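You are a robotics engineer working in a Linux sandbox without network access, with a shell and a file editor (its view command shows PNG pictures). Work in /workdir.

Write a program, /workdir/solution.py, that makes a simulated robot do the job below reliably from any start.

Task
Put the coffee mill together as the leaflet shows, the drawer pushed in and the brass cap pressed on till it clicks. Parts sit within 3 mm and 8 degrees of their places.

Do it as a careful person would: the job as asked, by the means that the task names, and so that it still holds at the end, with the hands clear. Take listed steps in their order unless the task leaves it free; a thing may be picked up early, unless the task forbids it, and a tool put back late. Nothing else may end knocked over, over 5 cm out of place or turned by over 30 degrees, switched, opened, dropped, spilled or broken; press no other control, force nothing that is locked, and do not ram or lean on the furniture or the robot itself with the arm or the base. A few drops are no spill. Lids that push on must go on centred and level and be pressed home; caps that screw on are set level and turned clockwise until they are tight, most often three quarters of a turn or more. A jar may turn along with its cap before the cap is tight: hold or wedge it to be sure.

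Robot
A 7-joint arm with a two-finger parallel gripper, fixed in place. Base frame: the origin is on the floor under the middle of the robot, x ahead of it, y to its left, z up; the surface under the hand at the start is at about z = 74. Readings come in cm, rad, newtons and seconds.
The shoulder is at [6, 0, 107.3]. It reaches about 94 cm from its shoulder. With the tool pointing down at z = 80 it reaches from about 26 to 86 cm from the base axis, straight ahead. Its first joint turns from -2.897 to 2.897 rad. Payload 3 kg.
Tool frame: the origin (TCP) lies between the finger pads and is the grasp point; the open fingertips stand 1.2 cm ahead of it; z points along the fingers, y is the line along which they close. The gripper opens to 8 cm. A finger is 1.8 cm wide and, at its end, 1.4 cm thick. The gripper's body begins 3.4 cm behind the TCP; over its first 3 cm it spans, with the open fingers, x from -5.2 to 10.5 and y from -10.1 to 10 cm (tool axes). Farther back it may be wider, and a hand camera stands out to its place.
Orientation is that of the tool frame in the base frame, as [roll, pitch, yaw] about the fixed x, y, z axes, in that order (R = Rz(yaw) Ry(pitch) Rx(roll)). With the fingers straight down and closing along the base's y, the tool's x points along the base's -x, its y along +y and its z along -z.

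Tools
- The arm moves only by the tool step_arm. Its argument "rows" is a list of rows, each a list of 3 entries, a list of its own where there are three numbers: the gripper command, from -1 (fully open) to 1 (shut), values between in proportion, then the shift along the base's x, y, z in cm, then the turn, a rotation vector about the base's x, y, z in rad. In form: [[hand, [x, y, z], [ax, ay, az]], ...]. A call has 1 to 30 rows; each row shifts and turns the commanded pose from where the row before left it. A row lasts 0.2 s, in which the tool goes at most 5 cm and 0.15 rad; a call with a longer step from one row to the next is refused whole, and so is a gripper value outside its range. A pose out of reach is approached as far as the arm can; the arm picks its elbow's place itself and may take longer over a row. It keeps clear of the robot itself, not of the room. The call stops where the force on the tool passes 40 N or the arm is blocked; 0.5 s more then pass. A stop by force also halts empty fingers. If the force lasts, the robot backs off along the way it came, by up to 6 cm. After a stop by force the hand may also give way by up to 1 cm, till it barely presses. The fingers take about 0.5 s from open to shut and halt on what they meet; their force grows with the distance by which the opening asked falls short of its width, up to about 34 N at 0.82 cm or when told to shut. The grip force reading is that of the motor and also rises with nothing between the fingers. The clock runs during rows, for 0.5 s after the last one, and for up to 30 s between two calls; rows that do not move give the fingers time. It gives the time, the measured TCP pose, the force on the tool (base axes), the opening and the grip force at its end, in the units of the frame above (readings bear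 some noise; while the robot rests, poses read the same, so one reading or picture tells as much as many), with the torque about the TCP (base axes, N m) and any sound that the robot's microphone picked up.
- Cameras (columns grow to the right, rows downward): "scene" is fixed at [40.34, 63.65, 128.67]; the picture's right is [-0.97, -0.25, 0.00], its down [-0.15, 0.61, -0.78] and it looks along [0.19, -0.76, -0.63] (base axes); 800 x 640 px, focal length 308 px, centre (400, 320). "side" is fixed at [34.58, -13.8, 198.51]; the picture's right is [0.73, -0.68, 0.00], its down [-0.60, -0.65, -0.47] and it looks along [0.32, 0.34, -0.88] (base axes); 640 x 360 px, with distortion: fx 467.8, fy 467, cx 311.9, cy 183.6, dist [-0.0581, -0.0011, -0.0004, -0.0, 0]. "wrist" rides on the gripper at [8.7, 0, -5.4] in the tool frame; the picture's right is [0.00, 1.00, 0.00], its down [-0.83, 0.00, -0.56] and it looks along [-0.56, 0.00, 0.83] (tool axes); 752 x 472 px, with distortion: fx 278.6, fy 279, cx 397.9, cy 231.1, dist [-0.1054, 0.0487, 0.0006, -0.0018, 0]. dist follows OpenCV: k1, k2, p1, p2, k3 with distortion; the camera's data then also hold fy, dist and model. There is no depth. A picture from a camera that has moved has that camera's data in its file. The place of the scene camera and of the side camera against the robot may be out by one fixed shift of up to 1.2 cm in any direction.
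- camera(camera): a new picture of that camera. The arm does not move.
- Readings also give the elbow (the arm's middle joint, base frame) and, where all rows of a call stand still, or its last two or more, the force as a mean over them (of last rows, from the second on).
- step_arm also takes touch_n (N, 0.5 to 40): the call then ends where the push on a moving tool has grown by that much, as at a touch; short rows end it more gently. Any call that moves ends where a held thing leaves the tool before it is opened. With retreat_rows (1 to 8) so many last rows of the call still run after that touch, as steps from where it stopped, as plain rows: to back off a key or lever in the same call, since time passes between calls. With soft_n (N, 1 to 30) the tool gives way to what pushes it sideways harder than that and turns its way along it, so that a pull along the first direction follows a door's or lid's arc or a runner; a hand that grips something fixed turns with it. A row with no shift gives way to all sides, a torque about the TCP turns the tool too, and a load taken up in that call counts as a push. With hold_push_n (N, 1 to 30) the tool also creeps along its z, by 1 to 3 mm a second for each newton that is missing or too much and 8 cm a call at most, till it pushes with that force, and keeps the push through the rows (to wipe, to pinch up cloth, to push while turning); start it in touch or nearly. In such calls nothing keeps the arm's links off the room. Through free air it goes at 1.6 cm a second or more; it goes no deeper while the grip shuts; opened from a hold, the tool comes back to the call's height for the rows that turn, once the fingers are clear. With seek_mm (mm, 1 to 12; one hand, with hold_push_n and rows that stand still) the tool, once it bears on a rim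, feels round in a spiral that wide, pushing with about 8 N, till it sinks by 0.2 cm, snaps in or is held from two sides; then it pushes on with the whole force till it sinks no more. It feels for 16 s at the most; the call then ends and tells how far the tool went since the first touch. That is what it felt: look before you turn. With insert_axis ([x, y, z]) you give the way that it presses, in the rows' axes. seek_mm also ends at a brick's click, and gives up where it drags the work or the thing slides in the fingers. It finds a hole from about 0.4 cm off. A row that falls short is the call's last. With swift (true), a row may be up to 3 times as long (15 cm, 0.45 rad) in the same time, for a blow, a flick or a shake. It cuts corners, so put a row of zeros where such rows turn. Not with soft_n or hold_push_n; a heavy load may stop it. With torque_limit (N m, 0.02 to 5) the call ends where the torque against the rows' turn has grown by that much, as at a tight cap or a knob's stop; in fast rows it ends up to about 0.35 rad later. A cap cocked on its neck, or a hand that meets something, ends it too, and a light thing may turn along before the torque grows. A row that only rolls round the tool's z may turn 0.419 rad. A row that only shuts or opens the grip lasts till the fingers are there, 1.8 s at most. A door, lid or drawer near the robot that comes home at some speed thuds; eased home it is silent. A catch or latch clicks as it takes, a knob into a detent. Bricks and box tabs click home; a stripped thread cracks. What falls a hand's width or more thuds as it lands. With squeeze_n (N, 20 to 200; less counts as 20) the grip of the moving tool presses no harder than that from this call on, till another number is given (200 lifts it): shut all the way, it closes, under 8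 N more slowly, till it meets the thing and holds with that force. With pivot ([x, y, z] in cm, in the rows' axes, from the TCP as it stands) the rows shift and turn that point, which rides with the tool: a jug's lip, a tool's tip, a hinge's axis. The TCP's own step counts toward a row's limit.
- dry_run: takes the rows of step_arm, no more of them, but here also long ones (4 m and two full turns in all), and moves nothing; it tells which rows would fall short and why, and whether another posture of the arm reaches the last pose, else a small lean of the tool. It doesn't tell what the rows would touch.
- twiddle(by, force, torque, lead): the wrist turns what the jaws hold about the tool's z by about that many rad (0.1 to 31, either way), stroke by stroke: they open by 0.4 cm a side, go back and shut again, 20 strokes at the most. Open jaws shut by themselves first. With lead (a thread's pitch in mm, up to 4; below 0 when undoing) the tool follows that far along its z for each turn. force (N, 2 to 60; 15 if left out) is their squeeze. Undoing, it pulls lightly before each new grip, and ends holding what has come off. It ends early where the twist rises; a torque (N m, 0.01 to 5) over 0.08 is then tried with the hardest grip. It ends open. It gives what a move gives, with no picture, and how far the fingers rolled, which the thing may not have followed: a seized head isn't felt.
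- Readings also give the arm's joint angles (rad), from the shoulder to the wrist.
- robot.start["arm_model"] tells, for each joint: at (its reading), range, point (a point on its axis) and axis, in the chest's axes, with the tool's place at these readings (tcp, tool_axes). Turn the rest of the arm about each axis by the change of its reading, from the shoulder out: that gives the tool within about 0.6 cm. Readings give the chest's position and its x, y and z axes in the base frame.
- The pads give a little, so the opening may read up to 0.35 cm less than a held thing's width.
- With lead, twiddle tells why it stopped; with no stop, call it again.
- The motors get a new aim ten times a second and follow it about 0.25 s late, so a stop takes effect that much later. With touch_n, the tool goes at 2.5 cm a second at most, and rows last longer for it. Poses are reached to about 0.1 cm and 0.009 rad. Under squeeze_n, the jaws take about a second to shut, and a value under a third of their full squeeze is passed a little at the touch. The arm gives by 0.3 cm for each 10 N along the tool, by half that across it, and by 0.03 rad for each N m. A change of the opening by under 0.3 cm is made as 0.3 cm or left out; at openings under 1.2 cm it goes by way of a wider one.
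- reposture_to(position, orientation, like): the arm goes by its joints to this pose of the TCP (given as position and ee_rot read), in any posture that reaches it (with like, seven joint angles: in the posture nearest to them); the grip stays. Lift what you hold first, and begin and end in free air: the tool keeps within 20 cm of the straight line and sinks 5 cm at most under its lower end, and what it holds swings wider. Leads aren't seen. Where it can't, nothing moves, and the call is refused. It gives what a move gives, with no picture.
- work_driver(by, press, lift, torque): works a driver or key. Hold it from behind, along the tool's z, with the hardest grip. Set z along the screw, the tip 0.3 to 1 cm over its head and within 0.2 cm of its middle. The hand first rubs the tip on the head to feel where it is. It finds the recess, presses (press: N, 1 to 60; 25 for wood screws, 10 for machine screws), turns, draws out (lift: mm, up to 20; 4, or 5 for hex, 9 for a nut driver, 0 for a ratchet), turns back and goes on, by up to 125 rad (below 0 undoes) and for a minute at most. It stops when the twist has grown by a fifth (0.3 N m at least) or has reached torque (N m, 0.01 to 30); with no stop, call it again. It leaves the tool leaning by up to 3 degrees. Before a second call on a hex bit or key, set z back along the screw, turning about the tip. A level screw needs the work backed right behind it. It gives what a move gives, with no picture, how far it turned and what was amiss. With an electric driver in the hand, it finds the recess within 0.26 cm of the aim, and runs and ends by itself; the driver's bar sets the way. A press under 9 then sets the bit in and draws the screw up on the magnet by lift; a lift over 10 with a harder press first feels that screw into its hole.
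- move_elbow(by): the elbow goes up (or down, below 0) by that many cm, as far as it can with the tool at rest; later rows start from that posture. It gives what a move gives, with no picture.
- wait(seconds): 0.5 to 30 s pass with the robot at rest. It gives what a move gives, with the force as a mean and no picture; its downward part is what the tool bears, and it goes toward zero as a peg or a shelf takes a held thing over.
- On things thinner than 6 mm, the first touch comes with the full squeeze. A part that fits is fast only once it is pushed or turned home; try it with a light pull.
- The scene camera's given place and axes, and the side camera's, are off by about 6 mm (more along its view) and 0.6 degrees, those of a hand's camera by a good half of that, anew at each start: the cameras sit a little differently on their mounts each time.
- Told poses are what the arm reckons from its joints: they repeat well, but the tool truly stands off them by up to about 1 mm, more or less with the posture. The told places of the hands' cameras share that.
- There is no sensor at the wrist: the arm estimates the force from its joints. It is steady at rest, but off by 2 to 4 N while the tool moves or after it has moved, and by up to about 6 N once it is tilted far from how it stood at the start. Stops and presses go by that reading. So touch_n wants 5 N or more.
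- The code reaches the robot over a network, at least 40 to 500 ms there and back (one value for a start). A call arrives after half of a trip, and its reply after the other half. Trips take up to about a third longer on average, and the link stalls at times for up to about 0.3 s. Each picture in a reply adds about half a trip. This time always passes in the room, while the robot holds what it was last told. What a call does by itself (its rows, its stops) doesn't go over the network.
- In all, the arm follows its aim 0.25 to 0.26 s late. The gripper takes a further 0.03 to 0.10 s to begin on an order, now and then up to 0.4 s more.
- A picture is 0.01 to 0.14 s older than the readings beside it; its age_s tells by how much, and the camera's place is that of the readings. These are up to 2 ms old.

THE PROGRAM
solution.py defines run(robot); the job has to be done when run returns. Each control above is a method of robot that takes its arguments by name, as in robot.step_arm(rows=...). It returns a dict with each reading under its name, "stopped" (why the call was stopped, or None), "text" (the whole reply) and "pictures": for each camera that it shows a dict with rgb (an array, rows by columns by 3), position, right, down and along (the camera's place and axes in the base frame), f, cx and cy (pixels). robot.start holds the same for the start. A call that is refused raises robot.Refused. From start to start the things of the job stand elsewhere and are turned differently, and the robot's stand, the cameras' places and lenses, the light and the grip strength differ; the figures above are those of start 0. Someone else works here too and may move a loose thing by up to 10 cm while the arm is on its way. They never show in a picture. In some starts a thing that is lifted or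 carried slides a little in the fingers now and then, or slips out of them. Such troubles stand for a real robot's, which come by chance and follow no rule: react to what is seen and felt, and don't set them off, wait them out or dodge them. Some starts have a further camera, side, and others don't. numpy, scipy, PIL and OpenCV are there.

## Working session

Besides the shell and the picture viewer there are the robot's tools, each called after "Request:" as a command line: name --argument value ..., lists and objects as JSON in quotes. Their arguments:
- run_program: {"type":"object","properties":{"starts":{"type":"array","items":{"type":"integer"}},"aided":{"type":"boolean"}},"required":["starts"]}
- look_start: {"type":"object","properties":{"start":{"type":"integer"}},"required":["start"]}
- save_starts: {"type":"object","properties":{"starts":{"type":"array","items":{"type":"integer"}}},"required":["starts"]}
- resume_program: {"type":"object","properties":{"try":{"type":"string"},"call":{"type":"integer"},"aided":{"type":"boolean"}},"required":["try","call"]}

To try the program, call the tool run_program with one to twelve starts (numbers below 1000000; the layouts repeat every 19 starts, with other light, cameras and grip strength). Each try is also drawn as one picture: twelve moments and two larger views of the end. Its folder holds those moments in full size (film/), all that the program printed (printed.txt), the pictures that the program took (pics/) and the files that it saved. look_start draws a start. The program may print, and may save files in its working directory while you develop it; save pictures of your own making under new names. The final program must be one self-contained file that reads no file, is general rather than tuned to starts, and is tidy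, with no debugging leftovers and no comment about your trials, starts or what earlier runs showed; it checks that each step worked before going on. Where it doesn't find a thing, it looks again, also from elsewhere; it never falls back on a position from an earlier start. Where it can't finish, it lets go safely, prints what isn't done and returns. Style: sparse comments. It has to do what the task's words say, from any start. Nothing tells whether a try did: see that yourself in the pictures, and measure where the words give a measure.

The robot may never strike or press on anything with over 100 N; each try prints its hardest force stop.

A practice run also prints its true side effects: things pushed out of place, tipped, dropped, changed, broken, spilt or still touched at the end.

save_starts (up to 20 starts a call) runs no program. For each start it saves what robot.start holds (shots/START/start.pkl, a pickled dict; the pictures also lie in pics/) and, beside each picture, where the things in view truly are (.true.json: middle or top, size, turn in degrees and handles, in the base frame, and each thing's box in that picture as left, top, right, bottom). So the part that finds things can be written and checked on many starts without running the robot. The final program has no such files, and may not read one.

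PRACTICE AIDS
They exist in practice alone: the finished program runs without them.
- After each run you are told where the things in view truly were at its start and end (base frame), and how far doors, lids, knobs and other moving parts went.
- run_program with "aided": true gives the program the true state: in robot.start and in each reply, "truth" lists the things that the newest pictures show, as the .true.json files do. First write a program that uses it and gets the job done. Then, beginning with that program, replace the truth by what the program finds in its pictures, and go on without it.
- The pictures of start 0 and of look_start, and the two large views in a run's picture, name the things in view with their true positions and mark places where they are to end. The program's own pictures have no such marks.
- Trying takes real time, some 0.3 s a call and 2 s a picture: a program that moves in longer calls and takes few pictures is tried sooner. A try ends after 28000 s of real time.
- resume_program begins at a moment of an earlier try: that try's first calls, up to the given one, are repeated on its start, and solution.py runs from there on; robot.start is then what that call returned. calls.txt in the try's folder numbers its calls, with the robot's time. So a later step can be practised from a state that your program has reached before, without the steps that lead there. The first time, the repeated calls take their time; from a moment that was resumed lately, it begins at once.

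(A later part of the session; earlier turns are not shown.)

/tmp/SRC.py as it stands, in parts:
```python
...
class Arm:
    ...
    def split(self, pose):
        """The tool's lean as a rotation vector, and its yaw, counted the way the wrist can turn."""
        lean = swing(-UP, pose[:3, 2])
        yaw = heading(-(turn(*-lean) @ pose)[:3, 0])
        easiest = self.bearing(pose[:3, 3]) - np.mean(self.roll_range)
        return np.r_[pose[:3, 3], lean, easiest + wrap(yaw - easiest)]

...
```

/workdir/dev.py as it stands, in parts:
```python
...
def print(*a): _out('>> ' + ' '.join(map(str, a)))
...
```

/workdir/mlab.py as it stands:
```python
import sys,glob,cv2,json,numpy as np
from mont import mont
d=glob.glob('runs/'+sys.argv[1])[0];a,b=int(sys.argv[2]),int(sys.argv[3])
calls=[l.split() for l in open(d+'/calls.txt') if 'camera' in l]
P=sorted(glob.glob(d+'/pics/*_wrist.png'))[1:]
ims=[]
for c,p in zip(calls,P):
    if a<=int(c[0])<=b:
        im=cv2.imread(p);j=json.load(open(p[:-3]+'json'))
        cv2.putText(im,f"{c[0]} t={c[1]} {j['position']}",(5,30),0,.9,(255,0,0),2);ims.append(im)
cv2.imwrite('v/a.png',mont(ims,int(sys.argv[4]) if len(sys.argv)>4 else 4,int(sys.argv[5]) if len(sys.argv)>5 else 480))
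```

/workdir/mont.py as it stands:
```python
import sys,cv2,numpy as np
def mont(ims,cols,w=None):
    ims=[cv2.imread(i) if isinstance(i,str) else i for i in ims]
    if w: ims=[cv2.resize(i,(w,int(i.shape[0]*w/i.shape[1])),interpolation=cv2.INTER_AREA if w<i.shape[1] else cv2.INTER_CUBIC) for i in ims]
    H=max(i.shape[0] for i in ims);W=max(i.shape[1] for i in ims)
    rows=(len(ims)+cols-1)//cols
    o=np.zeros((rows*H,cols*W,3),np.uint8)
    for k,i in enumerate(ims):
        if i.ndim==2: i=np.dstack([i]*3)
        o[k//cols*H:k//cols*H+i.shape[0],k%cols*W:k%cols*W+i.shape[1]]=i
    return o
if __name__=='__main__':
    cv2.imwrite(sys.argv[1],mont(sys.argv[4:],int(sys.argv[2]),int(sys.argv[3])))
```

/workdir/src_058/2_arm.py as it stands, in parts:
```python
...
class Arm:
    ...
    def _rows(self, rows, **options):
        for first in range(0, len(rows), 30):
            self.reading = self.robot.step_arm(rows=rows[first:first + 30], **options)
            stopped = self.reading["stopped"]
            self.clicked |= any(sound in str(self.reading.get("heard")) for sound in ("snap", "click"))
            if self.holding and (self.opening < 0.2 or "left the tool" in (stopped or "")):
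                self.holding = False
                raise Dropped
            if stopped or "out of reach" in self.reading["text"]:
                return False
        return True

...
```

Request:
resume_program --try "063_start4009" --call 533 --aided true

```text
start 4009: the program ran to its end; ended at 1115 s after 96 calls; force stops 0; side effects: none; picture: runs/064_start4009/film.png
truly, at the start (base frame, cm): mill drawer middle [40.7, 29.1, 76.0], turned 161.0 degrees; ring burr middle [66.8, 40.8, 75.3], turned 75.0 degrees; burr shaft middle [62.8, 45.7, 79.5], turned -38.0 degrees; brass hopper middle [85.6, 27.4, 76.3], turned -67.0 degrees; copper cover middle [61.4, 13.3, 75.0], turned 5.0 degrees; black collar middle [75.8, 19.5, 74.6], turned 61.0 degrees; crank middle [85.8, 1.8, 75.5], turned -67.0 degrees; brass cap middle [52.2, 19.8, 74.9], turned -28.0 degrees
truly, at the end (base frame, cm): mill drawer middle [59.0, 32.2, 77.0], turned -45.0 degrees; brass hopper middle [60.4, 33.6, 83.9], turned -54.0 degrees; copper cover middle [60.3, 33.5, 86.6], turned 9.0 degrees; black collar middle [60.3, 33.5, 88.3], turned 87.0 degrees; crank middle [62.9, 30.9, 90.2], turned -44.0 degrees; brass cap middle [60.4, 33.4, 91.0], turned -86.0 degrees; leaflet middle [75.8, 57.5, 87.3], turned -34.0 degrees
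[0.08 0.01] -6.5 False hopper 60.4,33.6,83.9/0/-54 cover 60.5,33.6,86.6/0/9 collar 60.5,33.6,88.3/1/83 crank 62.8,30.8,90.2/4/-51 cap 60.5,33.6,91.0/0/-92
[60.31, 33.62, 91.75] [3.3, -0.8, 0.0] 1.68 None None
[-0.01  0.02] -0.1 True hopper 60.4,33.6,83.9/0/-54 cover 60.4,33.6,86.6/0/9 collar 60.4,33.6,88.3/1/85 crank 63.0,31.1,90.2/4/-45 cap 60.4,33.6,91.0/0/-86
[60.35, 33.71, 91.73] [1.7, -1.7, 0.3] 1.68 None None
[0.01 0.06] 0.4 True hopper 60.4,33.6,83.9/0/-54 cover 60.4,33.7,86.6/0/9 collar 60.4,33.7,88.3/1/85 crank 63.0,31.2,90.2/5/-44 cap 60.4,33.6,91.0/1/-86
[60.39, 33.58, 91.65] [1.1, 0.7, 0.6] 1.68 None None
[-0.06  0.06] -0.4 True hopper 60.4,33.6,83.9/0/-54 cover 60.4,33.7,86.6/0/9 collar 60.4,33.7,88.3/1/85 crank 62.9,31.1,90.2/4/-45 cap 60.4,33.6,91.0/0/-87
[60.46, 33.61, 91.82] [2.3, -1.5, 2.2] 1.7 None None
[-0.01  0.04] 0.1 True hopper 60.4,33.6,83.9/0/-54 cover 60.4,33.7,86.6/0/9 collar 60.4,33.7,88.3/1/85 crank 63.0,31.1,90.2/5/-45 cap 60.4,33.6,91.0/1/-86
[60.4, 33.66, 91.72] [1.7, -3.4, 1.0] 1.68 None None
[-0.09 -0.22] 0.5 False hopper 60.4,33.6,83.9/0/-54 cover 60.3,33.5,86.6/0/9 collar 60.3,33.5,88.3/1/87 crank 62.9,30.9,90.2/5/-44 cap 60.4,33.4,91.0/2/-86
```

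```bash
cd /workdir; cat src/*.py > solution.py; python -c "import solution" && awk 'length>120' solution.py; cp solution.py solution_065.py; rm -rf src_065; cp -r src src_065; diff solution_058.py solution.py
```

```text
1072a1073,1080
>     def skew(self):
>         """How far the cap is off the mill's axis, and by what angle the crank is off its place."""
>         return (self.poses[cap] - self.mill)[:2, 3], heading(inv(self.mill @ crank.seat) @ self.poses[crank][:, 0])
> 
>     def straight(self, allowance):
>         off, angle = self.skew()
>         return norm(off) < allowance and abs(angle) < 0.45 * allowance
> 
1448c1456,1459
<         elif part is not cap:
---
>         elif part is cap:
>             drooping = [bench.mill @ crank.seat @ turn(z=yaw) @ turn(y=0.08) for yaw in np.linspace(-0.3, 0.3, 7)]
>             bench.poses[crank] = self.on_mill(crank, views, drooping)[1]
>         else:
1483c1494
<         for _ in range(ATTEMPTS):
---
>         for allowance in np.linspace(0.08, 0.3, ATTEMPTS):
1486,1489c1497,1503
<             if bench.at_seat(part) and (part is not cap or self.arm.clicked):
<                 return
<             if part is cap and bench.at_seat(cap):
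<                 self.press_cap()
---
>             if bench.at_seat(part):
>                 if part is cap and not self.arm.clicked:
>                     self.press_cap()
>                 elif part is cap and not bench.straight(allowance):
>                     self.straighten_shaft()
>                 else:
>                     return
1679a1694,1706
>         self.scout.inspect(cap)
> 
>     def straighten_shaft(self):
>         """The crank tips the shaft within its play. It is drawn back by the cap, past the middle to allow for that."""
>         arm, bench = self.arm, self.bench
>         grip = shift(*apply(bench.poses[cap], [0, 0, 0.4 + FINGERTIP])) @ pointing(arm.split(arm.pose)[-1])
>         off, angle = bench.skew()
>         bench.go(shift(z=2) @ grip)
>         arm.open(3.4)
>         if arm.settle(grip) and arm.shut(1.8):
>             arm.move(shift(*0.1 * bench.mill[:2, 1] - off) @ grip @ turn(z=angle), step=0.1, spin=0.03, touch_n=TOUCH)
>         arm.open(3.4)
>         arm.move(shift(z=2) @ arm.pose, step=1.0)
```

Request:
run_program --starts '[5000,5001,5002,5003,5004,5005,5006,5007,5008]'

```text
start 5000: the program ran to its end; ended at 827 s after 460 calls; force stops 0; side effects: none; picture: runs/065_start5000/film.png
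truly, at the start (base frame, cm): mill drawer middle [54.9, 4.9, 76.0], turned -6.0 degrees; ring burr middle [45.4, -27.2, 75.3], turned 9.0 degrees; burr shaft middle [57.4, -11.0, 79.5], turned -65.0 degrees; brass hopper middle [38.5, -39.2, 76.3], turned 179.0 degrees; copper cover middle [71.7, -28.6, 75.0], turned -59.0 degrees; black collar middle [65.7, -39.6, 74.6], turned 2.0 degrees; crank middle [54.8, -58.5, 75.5], turned 47.0 degrees; brass cap middle [45.0, -40.0, 74.9], turned 100.0 degrees
truly, at the end (base frame, cm): mill drawer middle [59.5, -24.0, 77.0], turned -90.0 degrees; ring burr middle [61.5, -24.0, 81.4], turned 11.0 degrees; burr shaft middle [61.5, -24.1, 85.6], turned -90.0 degrees; brass hopper middle [61.5, -24.1, 83.9], turned 176.0 degrees; copper cover middle [61.5, -24.1, 86.6], turned -67.0 degrees; black collar middle [61.5, -24.0, 88.3], turned 24.0 degrees; crank middle [61.5, -27.6, 90.2], turned -90.0 degrees; brass cap middle [61.5, -24.1, 91.0], turned 92.0 degrees; leaflet middle [88.0, -21.7, 87.3], turned -90.0 degrees
The drawer is in place.
The ring burr is in place.
The burr shaft is in place.
The hopper is in place.
The cover is in place.
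The collar slipped out of the fingers.
The collar is in place.
The crank slipped out of the fingers.
The crank is in place.
The cap slipped out of the fingers.
The cap is in place.
The coffee mill is put together.

start 5001: the program ran to its end; ended at 819 s after 363 calls; force stops 0; side effects: none; picture: runs/065_start5001/film.png
truly, at the start (base frame, cm): mill drawer middle [53.5, 1.3, 76.0], turned -173.0 degrees; ring burr middle [68.6, -6.9, 75.3], turned -126.0 degrees; burr shaft middle [78.3, -4.3, 79.5], turned -103.0 degrees; brass hopper middle [77.4, -52.9, 76.3], turned 104.0 degrees; copper cover middle [52.7, -22.3, 75.0], turned 150.0 degrees; black collar middle [81.7, -13.7, 74.6], turned 10.0 degrees; crank middle [81.2, -21.6, 75.5], turned -79.0 degrees; brass cap middle [64.6, -28.5, 74.9], turned -38.0 degrees
truly, at the end (base frame, cm): mill drawer middle [69.5, -19.0, 77.0], turned -90.0 degrees; ring burr middle [71.5, -19.0, 81.4], turned -128.0 degrees; burr shaft middle [71.5, -19.0, 85.6], turned -149.0 degrees; brass hopper middle [71.5, -19.0, 83.9], turned 99.0 degrees; copper cover middle [71.5, -19.0, 86.6], turned 157.0 degrees; black collar middle [71.5, -19.0, 88.3], turned 18.0 degrees; crank middle [71.6, -22.7, 90.2], turned -89.0 degrees; brass cap middle [71.5, -19.1, 91.0], turned -43.0 degrees; leaflet middle [95.2, -13.4, 87.3], turned -91.0 degrees
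The drawer is in place.
The ring burr is in place.
The burr shaft is in place.
The hopper is in place.
The cover is in place.
The collar is in place.
The crank is in place.
The cap is in place.
The coffee mill is put together.

start 5002: the program ran to its end; ended at 787 s after 454 calls; force stops 0; side effects: none; picture: runs/065_start5002/film.png
truly, at the start (base frame, cm): mill drawer middle [38.5, 3.5, 76.0], turned 121.0 degrees; ring burr middle [45.7, -7.0, 75.3], turned 86.0 degrees; burr shaft middle [58.4, 10.2, 79.5], turned -114.0 degrees; brass hopper middle [74.7, 1.4, 76.3], turned 39.0 degrees; copper cover middle [44.9, -23.3, 75.0], turned 106.0 degrees; black collar middle [63.2, -29.7, 74.6], turned -160.0 degrees; crank middle [50.5, -43.2, 75.5], turned 135.0 degrees; brass cap middle [71.9, -20.5, 74.9], turned -34.0 degrees
truly, at the end (base frame, cm): mill drawer middle [59.5, -9.0, 77.0], turned -90.0 degrees; ring burr middle [61.5, -9.0, 81.4], turned 89.0 degrees; brass hopper middle [61.5, -9.1, 83.9], turned 35.0 degrees; copper cover middle [61.6, -9.0, 86.6], turned 103.0 degrees; black collar middle [61.6, -9.0, 88.3], turned -168.0 degrees; crank middle [61.6, -12.7, 90.2], turned -90.0 degrees; brass cap middle [61.6, -9.1, 91.0], turned -46.0 degrees; leaflet middle [92.8, -10.1, 87.3], turned -95.0 degrees
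The drawer is in place.
The ring burr is in place.
The burr shaft is in place.
The hopper is in place.
The cover is in place.
The collar is in place.
The crank is in place.
The cap is in place.
The coffee mill is put together.

start 5003: the program ran to its end; ended at 479 s after 282 calls; force stops 0; side effects: none; picture: runs/065_start5003/film.png
truly, at the start (base frame, cm): mill drawer middle [61.0, -0.8, 76.0], turned -19.0 degrees; ring burr middle [43.5, -2.2, 75.3], turned 21.0 degrees; burr shaft middle [51.5, -6.6, 79.5], turned -97.0 degrees; brass hopper middle [55.3, -43.1, 76.3], turned 49.0 degrees; copper cover middle [42.0, -62.1, 75.0], turned -69.0 degrees; black collar middle [47.3, -33.3, 74.6], turned 139.0 degrees; crank middle [42.1, -13.6, 75.5], turned 154.0 degrees; brass cap middle [56.4, -10.8, 74.9], turned -128.0 degrees
truly, at the end (base frame, cm): mill drawer middle [54.5, -24.0, 77.0], turned -90.0 degrees; ring burr middle [56.5, -24.0, 81.4], turned 27.0 degrees; burr shaft middle [56.5, -24.0, 85.6], turned -91.0 degrees; brass hopper middle [56.5, -23.9, 83.9], turned 49.0 degrees; copper cover middle [56.5, -24.0, 86.6], turned -70.0 degrees; black collar middle [56.5, -24.0, 88.3], turned 142.0 degrees; crank middle [56.5, -27.6, 90.2], turned -91.0 degrees; brass cap middle [56.6, -24.1, 91.1], turned -125.0 degrees; leaflet middle [88.0, -26.1, 87.3], turned -85.0 degrees
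The drawer is in place.
The ring burr is in place.
The burr shaft is in place.
The hopper is in place.
The cover is in place.
The collar is in place.
The crank is in place.
The cap is in place.
The coffee mill is put together.

start 5004: the program ran to its end; ended at 608 s after 343 calls; force stops 0; side effects: none; picture: runs/065_start5004/film.png
truly, at the start (base frame, cm): mill drawer middle [74.4, 7.0, 76.0], turned 72.0 degrees; ring burr middle [79.0, -11.3, 75.3], turned -123.0 degrees; burr shaft middle [53.6, -1.5, 79.5], turned -107.0 degrees; brass hopper middle [55.8, -37.4, 76.3], turned 16.0 degrees; copper cover middle [39.4, -14.4, 75.0], turned -169.0 degrees; black collar middle [53.3, -51.8, 74.6], turned 171.0 degrees; crank middle [51.8, -26.7, 75.5], turned -155.0 degrees; brass cap middle [65.5, -39.2, 74.9], turned 117.0 degrees
truly, at the end (base frame, cm): mill drawer middle [59.5, -14.0, 77.0], turned -90.0 degrees; ring burr middle [61.5, -13.9, 81.4], turned -120.0 degrees; burr shaft middle [61.6, -13.9, 85.6], turned -149.0 degrees; brass hopper middle [61.5, -14.0, 83.9], turned 15.0 degrees; copper cover middle [61.6, -13.9, 86.6], turned -172.0 degrees; black collar middle [61.6, -13.9, 88.3], turned 167.0 degrees; crank middle [61.6, -17.5, 90.2], turned -89.0 degrees; brass cap middle [61.6, -13.9, 91.0], turned 119.0 degrees; leaflet middle [94.8, -16.6, 87.3], turned -87.0 degrees
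The drawer is in place.
The ring burr is in place.
The burr shaft is in place.
The hopper is in place.
The cover is in place.
The collar is in place.
The crank is in place.
The cap is in place.
The coffee mill is put together.

start 5005: the program ran to its end; ended at 753 s after 360 calls; force stops 0; side effects: none; picture: runs/065_start5005/film.png
truly, at the start (base frame, cm): mill drawer middle [25.7, 63.8, 76.0], turned 133.0 degrees; ring burr middle [24.4, 74.7, 75.3], turned 20.0 degrees; burr shaft middle [44.5, 59.4, 79.5], turned -80.0 degrees; brass hopper middle [59.3, 38.4, 76.3], turned 48.0 degrees; copper cover middle [28.3, 36.2, 75.0], turned 146.0 degrees; black collar middle [60.4, 47.4, 74.6], turned -85.0 degrees; crank middle [75.6, 36.4, 75.5], turned -60.0 degrees; brass cap middle [55.9, 56.3, 74.9], turned -50.0 degrees
truly, at the end (base frame, cm): mill drawer middle [44.9, 46.4, 77.0], turned -45.0 degrees; ring burr middle [46.3, 47.7, 81.4], turned 20.0 degrees; burr shaft middle [46.3, 47.7, 85.6], turned -105.0 degrees; brass hopper middle [46.3, 47.7, 83.9], turned 50.0 degrees; copper cover middle [46.4, 47.8, 86.6], turned 143.0 degrees; black collar middle [46.4, 47.8, 88.3], turned -88.0 degrees; crank middle [48.9, 45.2, 90.2], turned -44.0 degrees; brass cap middle [46.4, 47.7, 91.0], turned -51.0 degrees; leaflet middle [63.8, 68.0, 87.3], turned -42.0 degrees
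The drawer is in place.
The ring burr is in place.
The burr shaft is in place.
The hopper is in place.
The cover is in place.
The collar is in place.
The crank is in place.
The cap is in place.
The coffee mill is put together.

start 5006: the program ran to its end; ended at 738 s after 427 calls; force stops 0; side effects: none; picture: runs/065_start5006/film.png
truly, at the start (base frame, cm): mill drawer middle [30.2, 46.5, 76.0], turned -161.0 degrees; ring burr middle [41.3, 69.5, 75.3], turned -19.0 degrees; burr shaft middle [52.5, 54.2, 79.5], turned -76.0 degrees; brass hopper middle [71.9, 36.4, 76.3], turned -129.0 degrees; copper cover middle [69.5, 24.6, 75.0], turned 165.0 degrees; black collar middle [73.0, 12.2, 74.6], turned 23.0 degrees; crank middle [72.8, 2.0, 75.5], turned 157.0 degrees; brass cap middle [78.3, 39.9, 74.9], turned 118.0 degrees
truly, at the end (base frame, cm): mill drawer middle [55.4, 35.8, 77.0], turned -45.0 degrees; ring burr middle [56.9, 37.2, 81.4], turned -16.0 degrees; burr shaft middle [57.0, 37.2, 85.6], turned -105.0 degrees; brass hopper middle [56.9, 37.2, 83.9], turned -116.0 degrees; copper cover middle [57.0, 37.2, 86.6], turned 156.0 degrees; black collar middle [57.0, 37.2, 88.3], turned 34.0 degrees; crank middle [59.6, 34.7, 90.2], turned -45.0 degrees; brass cap middle [57.0, 37.2, 91.0], turned 76.0 degrees; leaflet middle [75.6, 64.8, 87.3], turned -43.0 degrees
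The drawer is in place.
The ring burr is in place.
The burr shaft is in place.
The hopper is in place.
The cover is in place.
The collar slipped out of the fingers.
The collar is in place.
The crank is in place.
The cap slipped out of the fingers.
The cap is in place.
The coffee mill is put together.

start 5007: the program ran to its end; ended at 821 s after 361 calls; force stops 0; side effects: none; picture: runs/065_start5007/film.png
truly, at the start (base frame, cm): mill drawer middle [56.1, 21.0, 76.0], turned -116.0 degrees; ring burr middle [70.0, 3.5, 75.3], turned -57.0 degrees; burr shaft middle [54.1, 9.3, 79.5], turned -118.0 degrees; brass hopper middle [60.0, -27.9, 76.3], turned 154.0 degrees; copper cover middle [49.9, -38.3, 75.0], turned 22.0 degrees; black collar middle [70.7, -22.6, 74.6], turned 123.0 degrees; crank middle [45.2, -6.2, 75.5], turned 146.0 degrees; brass cap middle [72.1, -15.9, 74.9], turned -136.0 degrees
truly, at the end (base frame, cm): mill drawer middle [59.5, -9.0, 77.0], turned -90.0 degrees; ring burr middle [61.5, -9.0, 81.4], turned -61.0 degrees; burr shaft middle [61.5, -9.1, 85.6], turned -150.0 degrees; brass hopper middle [61.5, -9.1, 83.9], turned 143.0 degrees; copper cover middle [61.5, -9.0, 86.6], turned 22.0 degrees; black collar middle [61.5, -9.0, 88.3], turned 112.0 degrees; crank middle [61.5, -12.7, 90.2], turned -90.0 degrees; brass cap middle [61.5, -9.1, 91.0], turned -151.0 degrees; leaflet middle [91.7, -21.1, 87.3], turned -98.0 degrees
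The crank slipped out of the fingers.
The drawer is in place.
The ring burr is in place.
The burr shaft is in place.
The hopper is in place.
The cover is in place.
The collar is in place.
The crank is in place.
The cap is in place.
The coffee mill is put together.

start 5008: the program ran to its end; ended at 995 s after 415 calls; force stops 0; side effects: none; picture: runs/065_start5008/film.png
truly, at the start (base frame, cm): mill drawer middle [37.3, 47.0, 76.0], turned 155.0 degrees; ring burr middle [50.1, 14.6, 75.3], turned 1.0 degrees; burr shaft middle [60.4, 42.2, 79.5], turned -81.0 degrees; brass hopper middle [58.6, 16.5, 76.3], turned -127.0 degrees; copper cover middle [70.6, 14.8, 75.0], turned -61.0 degrees; black collar middle [44.9, 18.6, 74.6], turned 179.0 degrees; crank middle [71.1, 24.7, 75.5], turned 128.0 degrees; brass cap middle [67.4, 2.1, 74.9], turned -180.0 degrees
truly, at the end (base frame, cm): mill drawer middle [54.5, 31.0, 77.0], turned -90.0 degrees; ring burr middle [56.5, 31.0, 81.4], turned 6.0 degrees; burr shaft middle [56.5, 31.1, 85.6], turned -89.0 degrees; brass hopper middle [56.5, 31.0, 83.9], turned -130.0 degrees; copper cover middle [56.5, 31.0, 86.6], turned -54.0 degrees; black collar middle [56.5, 31.1, 88.3], turned 170.0 degrees; crank middle [56.6, 27.5, 90.2], turned -89.0 degrees; brass cap middle [56.5, 31.0, 91.0], turned 180.0 degrees; leaflet middle [88.7, 32.5, 87.3], turned -91.0 degrees
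The crank slipped out of the fingers.
The drawer is in place.
The ring burr is in place.
The burr shaft is in place.
The hopper is in place.
The cover is in place.
The collar is in place.
The crank is in place.
The cap is in place.
The coffee mill is put together.
```

```bash
cd /workdir; python mlab.py 065_start5002 150 460 10 170
```

```text
(no output)
```

View /workdir/v/a.png

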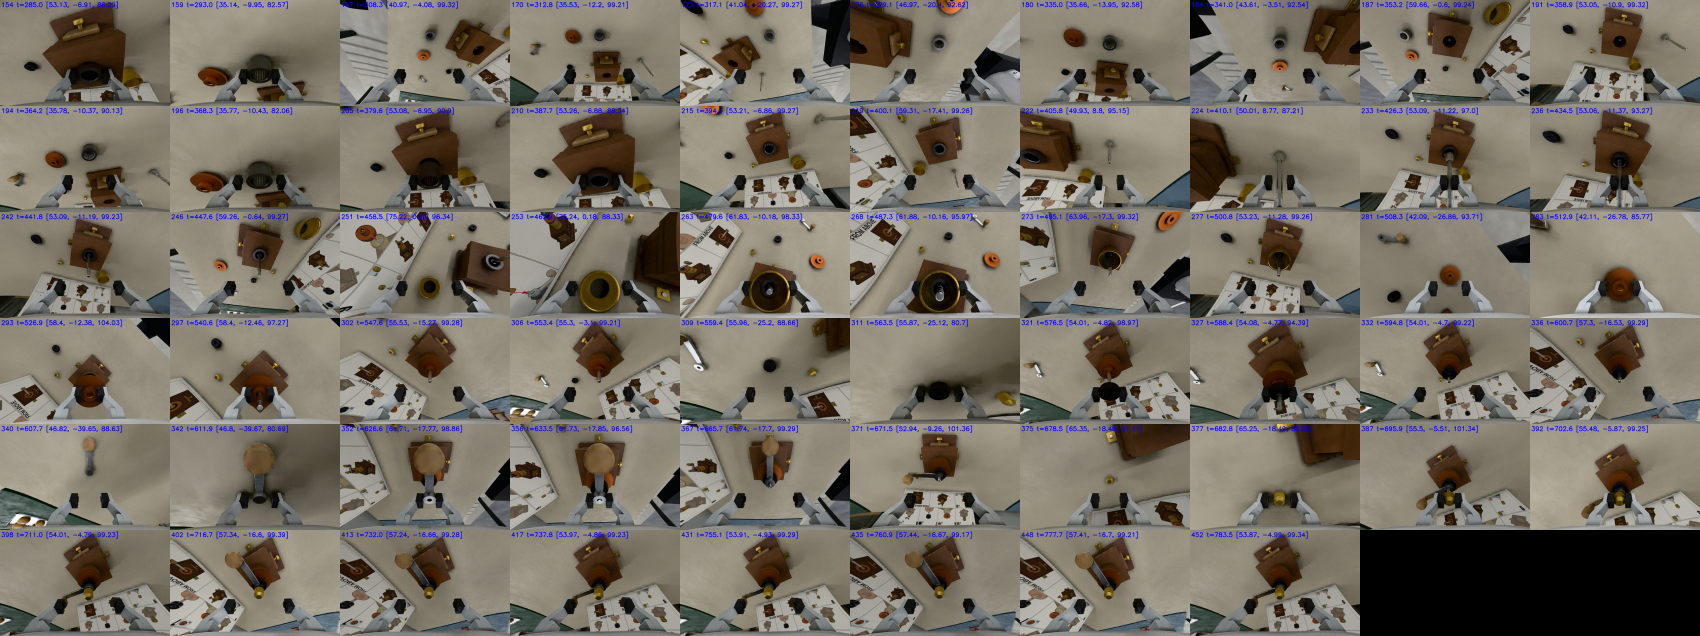

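Request:
run_program --starts '[5009,5010,5011,5012,5013,5014,5015,5016,5017,5018]'

```text
start 5009: the program ran to its end; ended at 783 s after 351 calls; force stops 0; side effects: none; picture: runs/066_start5009/film.png
truly, at the start (base frame, cm): mill drawer middle [57.1, 46.1, 76.0], turned -87.0 degrees; ring burr middle [33.9, 26.1, 75.3], turned -114.0 degrees; burr shaft middle [70.7, 13.6, 79.5], turned -73.0 degrees; brass hopper middle [48.8, -17.2, 76.3], turned -38.0 degrees; copper cover middle [62.6, -4.4, 75.0], turned 21.0 degrees; black collar middle [52.8, 25.8, 74.6], turned -125.0 degrees; crank middle [68.1, 5.7, 75.5], turned 42.0 degrees; brass cap middle [55.9, -5.7, 74.9], turned -23.0 degrees
truly, at the end (base frame, cm): mill drawer middle [54.5, 11.0, 77.0], turned -90.0 degrees; ring burr middle [56.5, 11.0, 81.4], turned -120.0 degrees; burr shaft middle [56.6, 11.0, 85.6], turned -89.0 degrees; brass hopper middle [56.5, 11.1, 83.9], turned -37.0 degrees; copper cover middle [56.6, 11.0, 86.6], turned 23.0 degrees; black collar middle [56.6, 11.0, 88.3], turned -125.0 degrees; crank middle [56.6, 7.4, 90.2], turned -89.0 degrees; brass cap middle [56.6, 11.0, 91.0], turned -22.0 degrees; leaflet middle [85.5, 14.2, 87.3], turned -90.0 degrees
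The drawer is in place.
The ring burr is in place.
The burr shaft is in place.
The hopper is in place.
The cover is in place.
The collar is in place.
The crank is in place.
The cap is in place.
The coffee mill is put together.

start 5010: the program ran to its end; ended at 641 s after 362 calls; force stops 0; side effects: none; picture: runs/066_start5010/film.png
truly, at the start (base frame, cm): mill drawer middle [67.7, 8.3, 76.0], turned -154.0 degrees; ring burr middle [54.5, -1.9, 75.3], turned -84.0 degrees; burr shaft middle [62.8, -7.2, 79.5], turned -116.0 degrees; brass hopper middle [77.3, -45.9, 76.3], turned 106.0 degrees; copper cover middle [41.1, -18.3, 75.0], turned 109.0 degrees; black collar middle [73.1, -32.3, 74.6], turned -54.0 degrees; crank middle [58.6, -34.0, 75.5], turned 12.0 degrees; brass cap middle [41.1, -48.7, 74.9], turned -85.0 degrees
truly, at the end (base frame, cm): mill drawer middle [59.5, -19.0, 77.0], turned -90.0 degrees; ring burr middle [61.5, -19.0, 81.4], turned -81.0 degrees; burr shaft middle [61.5, -19.0, 85.6], turned -149.0 degrees; brass hopper middle [61.5, -19.0, 83.9], turned 118.0 degrees; copper cover middle [61.5, -19.0, 86.6], turned 113.0 degrees; black collar middle [61.5, -19.0, 88.3], turned -60.0 degrees; crank middle [61.6, -22.7, 90.2], turned -89.0 degrees; brass cap middle [49.5, -40.0, 74.9], turned 63.0 degrees
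The cover slipped out of the fingers.
The drawer is in place.
The ring burr is in place.
The burr shaft is in place.
The hopper is in place.
The cover is in place.
The collar is in place.
The crank is in place.
The cap slipped out of the fingers.
Looking again, because the arm was stopped on its way.
Stopped, because the arm was stopped on its way. Not fitted: cap.

start 5011: the program ran to its end; ended at 695 s after 360 calls; force stops 0; side effects: none; picture: runs/066_start5011/film.png
truly, at the start (base frame, cm): mill drawer middle [35.6, 34.0, 76.0], turned -26.0 degrees; ring burr middle [51.3, 22.9, 75.3], turned -58.0 degrees; burr shaft middle [54.8, 29.0, 79.5], turned -63.0 degrees; brass hopper middle [66.4, 22.2, 76.3], turned -99.0 degrees; copper cover middle [40.7, 18.1, 75.0], turned -109.0 degrees; black collar middle [53.9, -13.8, 74.6], turned 154.0 degrees; crank middle [68.0, 11.6, 75.5], turned 66.0 degrees; brass cap middle [48.0, -0.4, 74.9], turned -55.0 degrees
truly, at the end (base frame, cm): mill drawer middle [54.5, 11.0, 77.0], turned -90.0 degrees; ring burr middle [56.5, 11.0, 81.4], turned -59.0 degrees; burr shaft middle [56.5, 11.0, 85.6], turned -90.0 degrees; brass hopper middle [56.5, 11.1, 83.9], turned -100.0 degrees; copper cover middle [56.6, 11.0, 86.6], turned -67.0 degrees; black collar middle [56.6, 11.0, 88.3], turned 158.0 degrees; crank middle [56.5, 7.3, 90.2], turned -90.0 degrees; brass cap middle [56.5, 10.9, 91.0], turned -55.0 degrees; leaflet middle [85.8, 6.2, 87.3], turned -96.0 degrees
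The drawer is in place.
The ring burr is in place.
The burr shaft is in place.
The hopper is in place.
The cover is in place.
The collar is in place.
The crank is in place.
The cap slipped out of the fingers.
The cap is in place.
The coffee mill is put together.

start 5012: the program ran to its end; ended at 675 s after 394 calls; force stops 0; side effects: none; picture: runs/066_start5012/film.png
truly, at the start (base frame, cm): mill drawer middle [52.7, 53.3, 76.0], turned 102.0 degrees; ring burr middle [72.9, 42.3, 75.3], turned 80.0 degrees; burr shaft middle [42.2, 42.2, 79.5], turned -57.0 degrees; brass hopper middle [83.6, 8.5, 76.3], turned -57.0 degrees; copper cover middle [53.3, 15.9, 75.0], turned 53.0 degrees; black collar middle [83.3, 22.1, 74.6], turned 23.0 degrees; crank middle [69.2, 30.0, 75.5], turned -60.0 degrees; brass cap middle [74.5, 21.3, 74.9], turned 8.0 degrees
truly, at the end (base frame, cm): mill drawer middle [55.6, 35.7, 77.0], turned -45.0 degrees; ring burr middle [56.9, 37.2, 81.4], turned 70.0 degrees; burr shaft middle [56.9, 37.2, 85.6], turned -104.0 degrees; brass hopper middle [56.9, 37.2, 83.9], turned -65.0 degrees; copper cover middle [57.0, 37.2, 86.6], turned 51.0 degrees; black collar middle [57.0, 37.2, 88.3], turned 16.0 degrees; crank middle [59.5, 34.7, 90.2], turned -44.0 degrees; brass cap middle [57.0, 37.2, 91.0], turned 11.0 degrees; leaflet middle [84.8, 54.3, 87.3], turned -52.0 degrees
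The drawer is in place.
The ring burr is in place.
The burr shaft is in place.
The hopper is in place.
The cover slipped out of the fingers.
The cover is in place.
The collar is in place.
The crank is in place.
The cap is in place.
The coffee mill is put together.

start 5013: the program ran to its end; ended at 900 s after 483 calls; force stops 0; side effects: none; picture: runs/066_start5013/film.png
truly, at the start (base frame, cm): mill drawer middle [45.8, 62.6, 76.0], turned 134.0 degrees; ring burr middle [40.4, 44.0, 75.3], turned 7.0 degrees; burr shaft middle [51.1, 49.1, 79.5], turned -68.0 degrees; brass hopper middle [71.0, 28.8, 76.3], turned -41.0 degrees; copper cover middle [78.9, 15.4, 75.0], turned -70.0 degrees; black collar middle [47.3, 24.6, 74.6], turned -60.0 degrees; crank middle [65.4, 18.6, 75.5], turned 74.0 degrees; brass cap middle [43.8, 29.8, 74.9], turned -99.0 degrees
truly, at the end (base frame, cm): mill drawer middle [55.6, 35.7, 77.0], turned -45.0 degrees; ring burr middle [56.9, 37.1, 81.4], turned 10.0 degrees; burr shaft middle [57.0, 37.1, 85.6], turned -105.0 degrees; brass hopper middle [56.9, 37.1, 83.9], turned -12.0 degrees; copper cover middle [57.1, 37.2, 86.6], turned -39.0 degrees; black collar middle [57.0, 37.2, 88.3], turned -74.0 degrees; crank middle [59.6, 34.6, 90.2], turned -45.0 degrees; brass cap middle [57.1, 37.1, 91.0], turned -33.0 degrees; leaflet middle [83.1, 45.6, 87.3], turned -55.0 degrees
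The drawer is in place.
The ring burr is in place.
The burr shaft is in place.
The hopper is in place.
The cover slipped out of the fingers.
The cover slipped out of the fingers.
The cover is in place.
The collar is in place.
The crank is in place.
The cap slipped out of the fingers.
The cap slipped out of the fingers.
The cap is in place.
The coffee mill is put together.

start 5014: the program ran to its end; ended at 593 s after 324 calls; force stops 0; side effects: none; picture: runs/066_start5014/film.png
truly, at the start (base frame, cm): mill drawer middle [45.4, 19.8, 76.0], turned -156.0 degrees; ring burr middle [44.0, -4.3, 75.3], turned 66.0 degrees; burr shaft middle [65.4, 7.7, 79.5], turned -89.0 degrees; brass hopper middle [71.4, -29.8, 76.3], turned -42.0 degrees; copper cover middle [50.7, 3.0, 75.0], turned 93.0 degrees; black collar middle [38.5, -16.1, 74.6], turned -141.0 degrees; crank middle [58.1, -22.5, 75.5], turned 134.0 degrees; brass cap middle [77.1, -12.6, 74.9], turned -128.0 degrees
truly, at the end (base frame, cm): mill drawer middle [59.5, -8.9, 77.0], turned -90.0 degrees; ring burr middle [61.5, -9.0, 81.4], turned 61.0 degrees; brass hopper middle [61.5, -9.0, 83.9], turned -42.0 degrees; copper cover middle [61.6, -9.1, 86.6], turned 80.0 degrees; black collar middle [61.6, -9.1, 88.3], turned -140.0 degrees; crank middle [61.7, -12.7, 90.2], turned -89.0 degrees; brass cap middle [61.6, -9.1, 91.0], turned 171.0 degrees; leaflet middle [93.2, -0.5, 87.3], turned -97.0 degrees
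The drawer is in place.
The ring burr is in place.
The burr shaft is in place.
The hopper is in place.
The cover is in place.
The collar is in place.
The crank is in place.
The cap is in place.
The coffee mill is put together.

start 5015: the program ran to its end; ended at 805 s after 407 calls; force stops 0; side effects: none; picture: runs/066_start5015/film.png
truly, at the start (base frame, cm): mill drawer middle [9.2, 76.6, 76.0], turned -80.0 degrees; ring burr middle [-11.0, 75.6, 75.3], turned -1.0 degrees; burr shaft middle [3.8, 67.1, 79.5], turned -17.0 degrees; brass hopper middle [47.3, 59.0, 76.3], turned -109.0 degrees; copper cover middle [7.2, 52.8, 75.0], turned 142.0 degrees; black collar middle [26.6, 48.8, 74.6], turned -109.0 degrees; crank middle [23.2, 78.0, 75.5], turned -4.0 degrees; brass cap middle [9.9, 44.5, 74.9], turned -61.0 degrees
truly, at the end (base frame, cm): mill drawer middle [18.9, 59.5, 77.0], turned 0.0 degrees; ring burr middle [19.0, 61.5, 81.4], turned -1.0 degrees; burr shaft middle [19.0, 61.5, 85.6], turned -59.0 degrees; brass hopper middle [19.1, 61.5, 83.9], turned -109.0 degrees; copper cover middle [19.0, 61.5, 86.6], turned 142.0 degrees; black collar middle [19.0, 61.5, 88.3], turned -115.0 degrees; crank middle [22.6, 61.5, 90.2], turned 1.0 degrees; brass cap middle [19.0, 61.5, 91.0], turned -64.0 degrees; leaflet middle [25.8, 95.2, 87.3], turned -9.0 degrees
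The drawer is in place.
The ring burr slipped out of the fingers.
The ring burr is in place.
The burr shaft is in place.
The hopper is in place.
The cover is in place.
The collar is in place.
The crank is in place.
The cap is in place.
The coffee mill is put together.

start 5016: the program ran to its end; ended at 350 s after 177 calls; force stops 0; side effects: none; picture: runs/066_start5016/film.png
truly, at the start (base frame, cm): mill drawer middle [40.7, 29.1, 76.0], turned 161.0 degrees; ring burr middle [66.8, 40.9, 75.3], turned 75.0 degrees; burr shaft middle [62.8, 45.8, 79.5], turned -38.0 degrees; brass hopper middle [85.6, 27.4, 76.3], turned -67.0 degrees; copper cover middle [61.4, 13.3, 75.0], turned 5.0 degrees; black collar middle [75.8, 19.6, 74.6], turned 61.0 degrees; crank middle [85.8, 1.8, 75.5], turned -67.0 degrees; brass cap middle [52.2, 19.9, 74.9], turned -28.0 degrees
truly, at the end (base frame, cm): mill drawer middle [59.0, 32.2, 77.0], turned -45.0 degrees; ring burr middle [60.4, 33.6, 81.4], turned 63.0 degrees; burr shaft middle [60.4, 33.6, 85.6], turned -34.0 degrees; brass hopper middle [85.3, 27.8, 76.3], turned -68.0 degrees; copper cover middle [61.4, 13.3, 75.0], turned 5.0 degrees; black collar middle [75.8, 19.6, 74.6], turned 61.0 degrees; crank middle [85.8, 1.8, 75.5], turned -67.0 degrees; brass cap middle [49.8, 14.6, 74.9], turned -25.0 degrees; leaflet middle [75.8, 57.6, 87.3], turned -34.0 degrees
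The drawer is in place.
The ring burr is in place.
The burr shaft is in place.
Looking again, because the arm was stopped on its way.
Stopped, because the arm was stopped on its way. Not fitted: hopper, cover, collar, crank, cap.

start 5017: the program ran to its end; ended at 583 s after 332 calls; force stops 0; side effects: none; picture: runs/066_start5017/film.png
truly, at the start (base frame, cm): mill drawer middle [39.1, 64.2, 76.0], turned -125.0 degrees; ring burr middle [30.5, 60.3, 75.3], turned 2.0 degrees; burr shaft middle [33.7, 54.9, 79.5], turned -62.0 degrees; brass hopper middle [34.5, 33.0, 76.3], turned 174.0 degrees; copper cover middle [51.7, 24.7, 75.0], turned -66.0 degrees; black collar middle [58.9, 51.3, 74.6], turned 50.0 degrees; crank middle [69.6, 23.1, 75.5], turned 175.0 degrees; brass cap middle [59.2, 44.0, 74.9], turned -69.0 degrees
truly, at the end (base frame, cm): mill drawer middle [44.9, 46.4, 77.0], turned -45.0 degrees; ring burr middle [46.3, 47.8, 81.4], turned -1.0 degrees; burr shaft middle [46.3, 47.9, 85.6], turned -45.0 degrees; brass hopper middle [46.3, 47.8, 83.9], turned 170.0 degrees; copper cover middle [46.3, 47.9, 86.6], turned -67.0 degrees; black collar middle [46.3, 47.9, 88.3], turned 56.0 degrees; crank middle [48.8, 45.3, 90.2], turned -45.0 degrees; brass cap middle [46.3, 47.9, 91.0], turned -81.0 degrees; leaflet middle [66.1, 74.9, 87.3], turned -51.0 degrees
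The drawer is in place.
The ring burr is in place.
The burr shaft is in place.
The hopper is in place.
The cover is in place.
The collar is in place.
The crank is in place.
The cap is in place.
The coffee mill is put together.

start 5018: the program ran to its end; ended at 623 s after 335 calls; force stops 0; side effects: none; picture: runs/066_start5018/film.png
truly, at the start (base frame, cm): mill drawer middle [64.5, 21.8, 76.0], turned 126.0 degrees; ring burr middle [57.5, -25.4, 75.3], turned -179.0 degrees; burr shaft middle [68.4, 7.5, 79.5], turned -124.0 degrees; brass hopper middle [56.9, 6.6, 76.3], turned 95.0 degrees; copper cover middle [50.1, -35.2, 75.0], turned -75.0 degrees; black collar middle [74.6, -17.9, 74.6], turned -47.0 degrees; crank middle [64.9, -28.7, 75.5], turned 108.0 degrees; brass cap middle [46.6, -8.1, 74.9], turned -79.0 degrees
truly, at the end (base frame, cm): mill drawer middle [59.5, -9.0, 77.0], turned -90.0 degrees; ring burr middle [61.5, -8.9, 81.4], turned 173.0 degrees; burr shaft middle [61.5, -9.0, 85.6], turned -150.0 degrees; brass hopper middle [61.6, -9.0, 83.9], turned 79.0 degrees; copper cover middle [61.5, -8.9, 86.6], turned -82.0 degrees; black collar middle [61.5, -8.9, 88.3], turned -45.0 degrees; crank middle [61.5, -12.6, 90.2], turned -90.0 degrees; brass cap middle [61.5, -9.0, 91.0], turned -77.0 degrees; leaflet middle [94.3, -18.0, 87.3], turned -91.0 degrees
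The drawer is in place.
The ring burr is in place.
The burr shaft is in place.
The hopper is in place.
The cover is in place.
The collar is in place.
The crank is in place.
The cap is in place.
The coffee mill is put together.
```

```bash
cd /workdir; for s in 5010 5016; do tail -62 runs/066_start$s/calls.txt | sed 's/ s / /; s/step_arm/S/' | tr '\n' ';'; echo; grep -c move_elbow runs/066_start$s/calls.txt; done; cat > solution.py <<'E'
def run(robot):
    print([l for l in robot.start["text"].split("\n") if not l.startswith(("chest", "wrist", "grasp"))])
E
```

```text
301 530.0 S;302 532.0 S;303 533.0 S;304 536.3 S;305 537.7 S;306 537.8 camera;307 541.0 S;308 542.0 S;309 542.1 camera;310 545.5 S;311 546.5 S;312 546.6 camera;313 557.5 S;314 558.5 S;315 558.5 camera;316 561.2 S;317 563.4 S;318 564.4 S;319 564.4 camera;320 567.0 S;321 569.2 S;322 570.6 move_elbow;323 571.6 S;324 571.7 camera;325 587.2 S;326 589.8 S;327 592.2 S;328 593.4 S;329 593.5 camera;330 597.4 S;331 597.5 camera;332 598.4 S;333 599.2 S;334 600.0 S;335 602.4 S;336 603.6 S;337 606.8 S;338 608.0 move_elbow;339 610.6 S;340 612.2 move_elbow;341 613.6 S;342 613.7 camera;343 615.0 S;344 618.4 S;345 619.6 S;346 621.0 S;347 624.1 S;348 625.0 move_elbow;349 628.2 S;350 629.1 move_elbow;351 629.9 S;352 630.8 move_elbow;353 632.2 S;354 633.1 move_elbow;355 634.1 S;356 635.3 S;357 636.2 S;358 637.5 S;359 638.4 move_elbow;360 639.2 S;361 640.4 S;362 641.2 S;
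9
116 236.7 S;117 237.6 S;118 242.4 S;119 242.6 camera;120 245.1 S;121 246.6 S;122 248.6 S;123 249.9 S;124 250.2 camera;125 252.8 S;126 255.1 S;127 256.2 S;128 256.4 camera;129 260.2 S;130 262.7 S;131 264.2 S;132 264.5 camera;133 268.7 S;134 268.9 camera;135 270.0 S;136 271.0 S;137 271.9 S;138 274.4 S;139 275.7 S;140 278.6 S;141 279.9 S;142 281.2 S;143 281.5 camera;144 283.4 S;145 289.5 S;146 289.7 camera;147 291.8 S;148 293.3 S;149 294.7 S;150 296.0 S;151 297.5 S;152 297.7 camera;153 300.3 S;154 302.8 S;155 303.9 S;156 304.1 camera;157 308.7 S;158 312.3 S;159 315.8 S;160 317.1 S;161 317.3 camera;162 321.7 S;163 321.9 camera;164 323.1 S;165 329.8 S;166 336.6 S;167 339.7 S;168 340.9 S;169 341.8 S;170 342.8 S;171 343.8 S;172 345.1 S;173 346.0 S;174 347.0 S;175 347.9 S;176 349.1 S;177 350.0 S;
1
```

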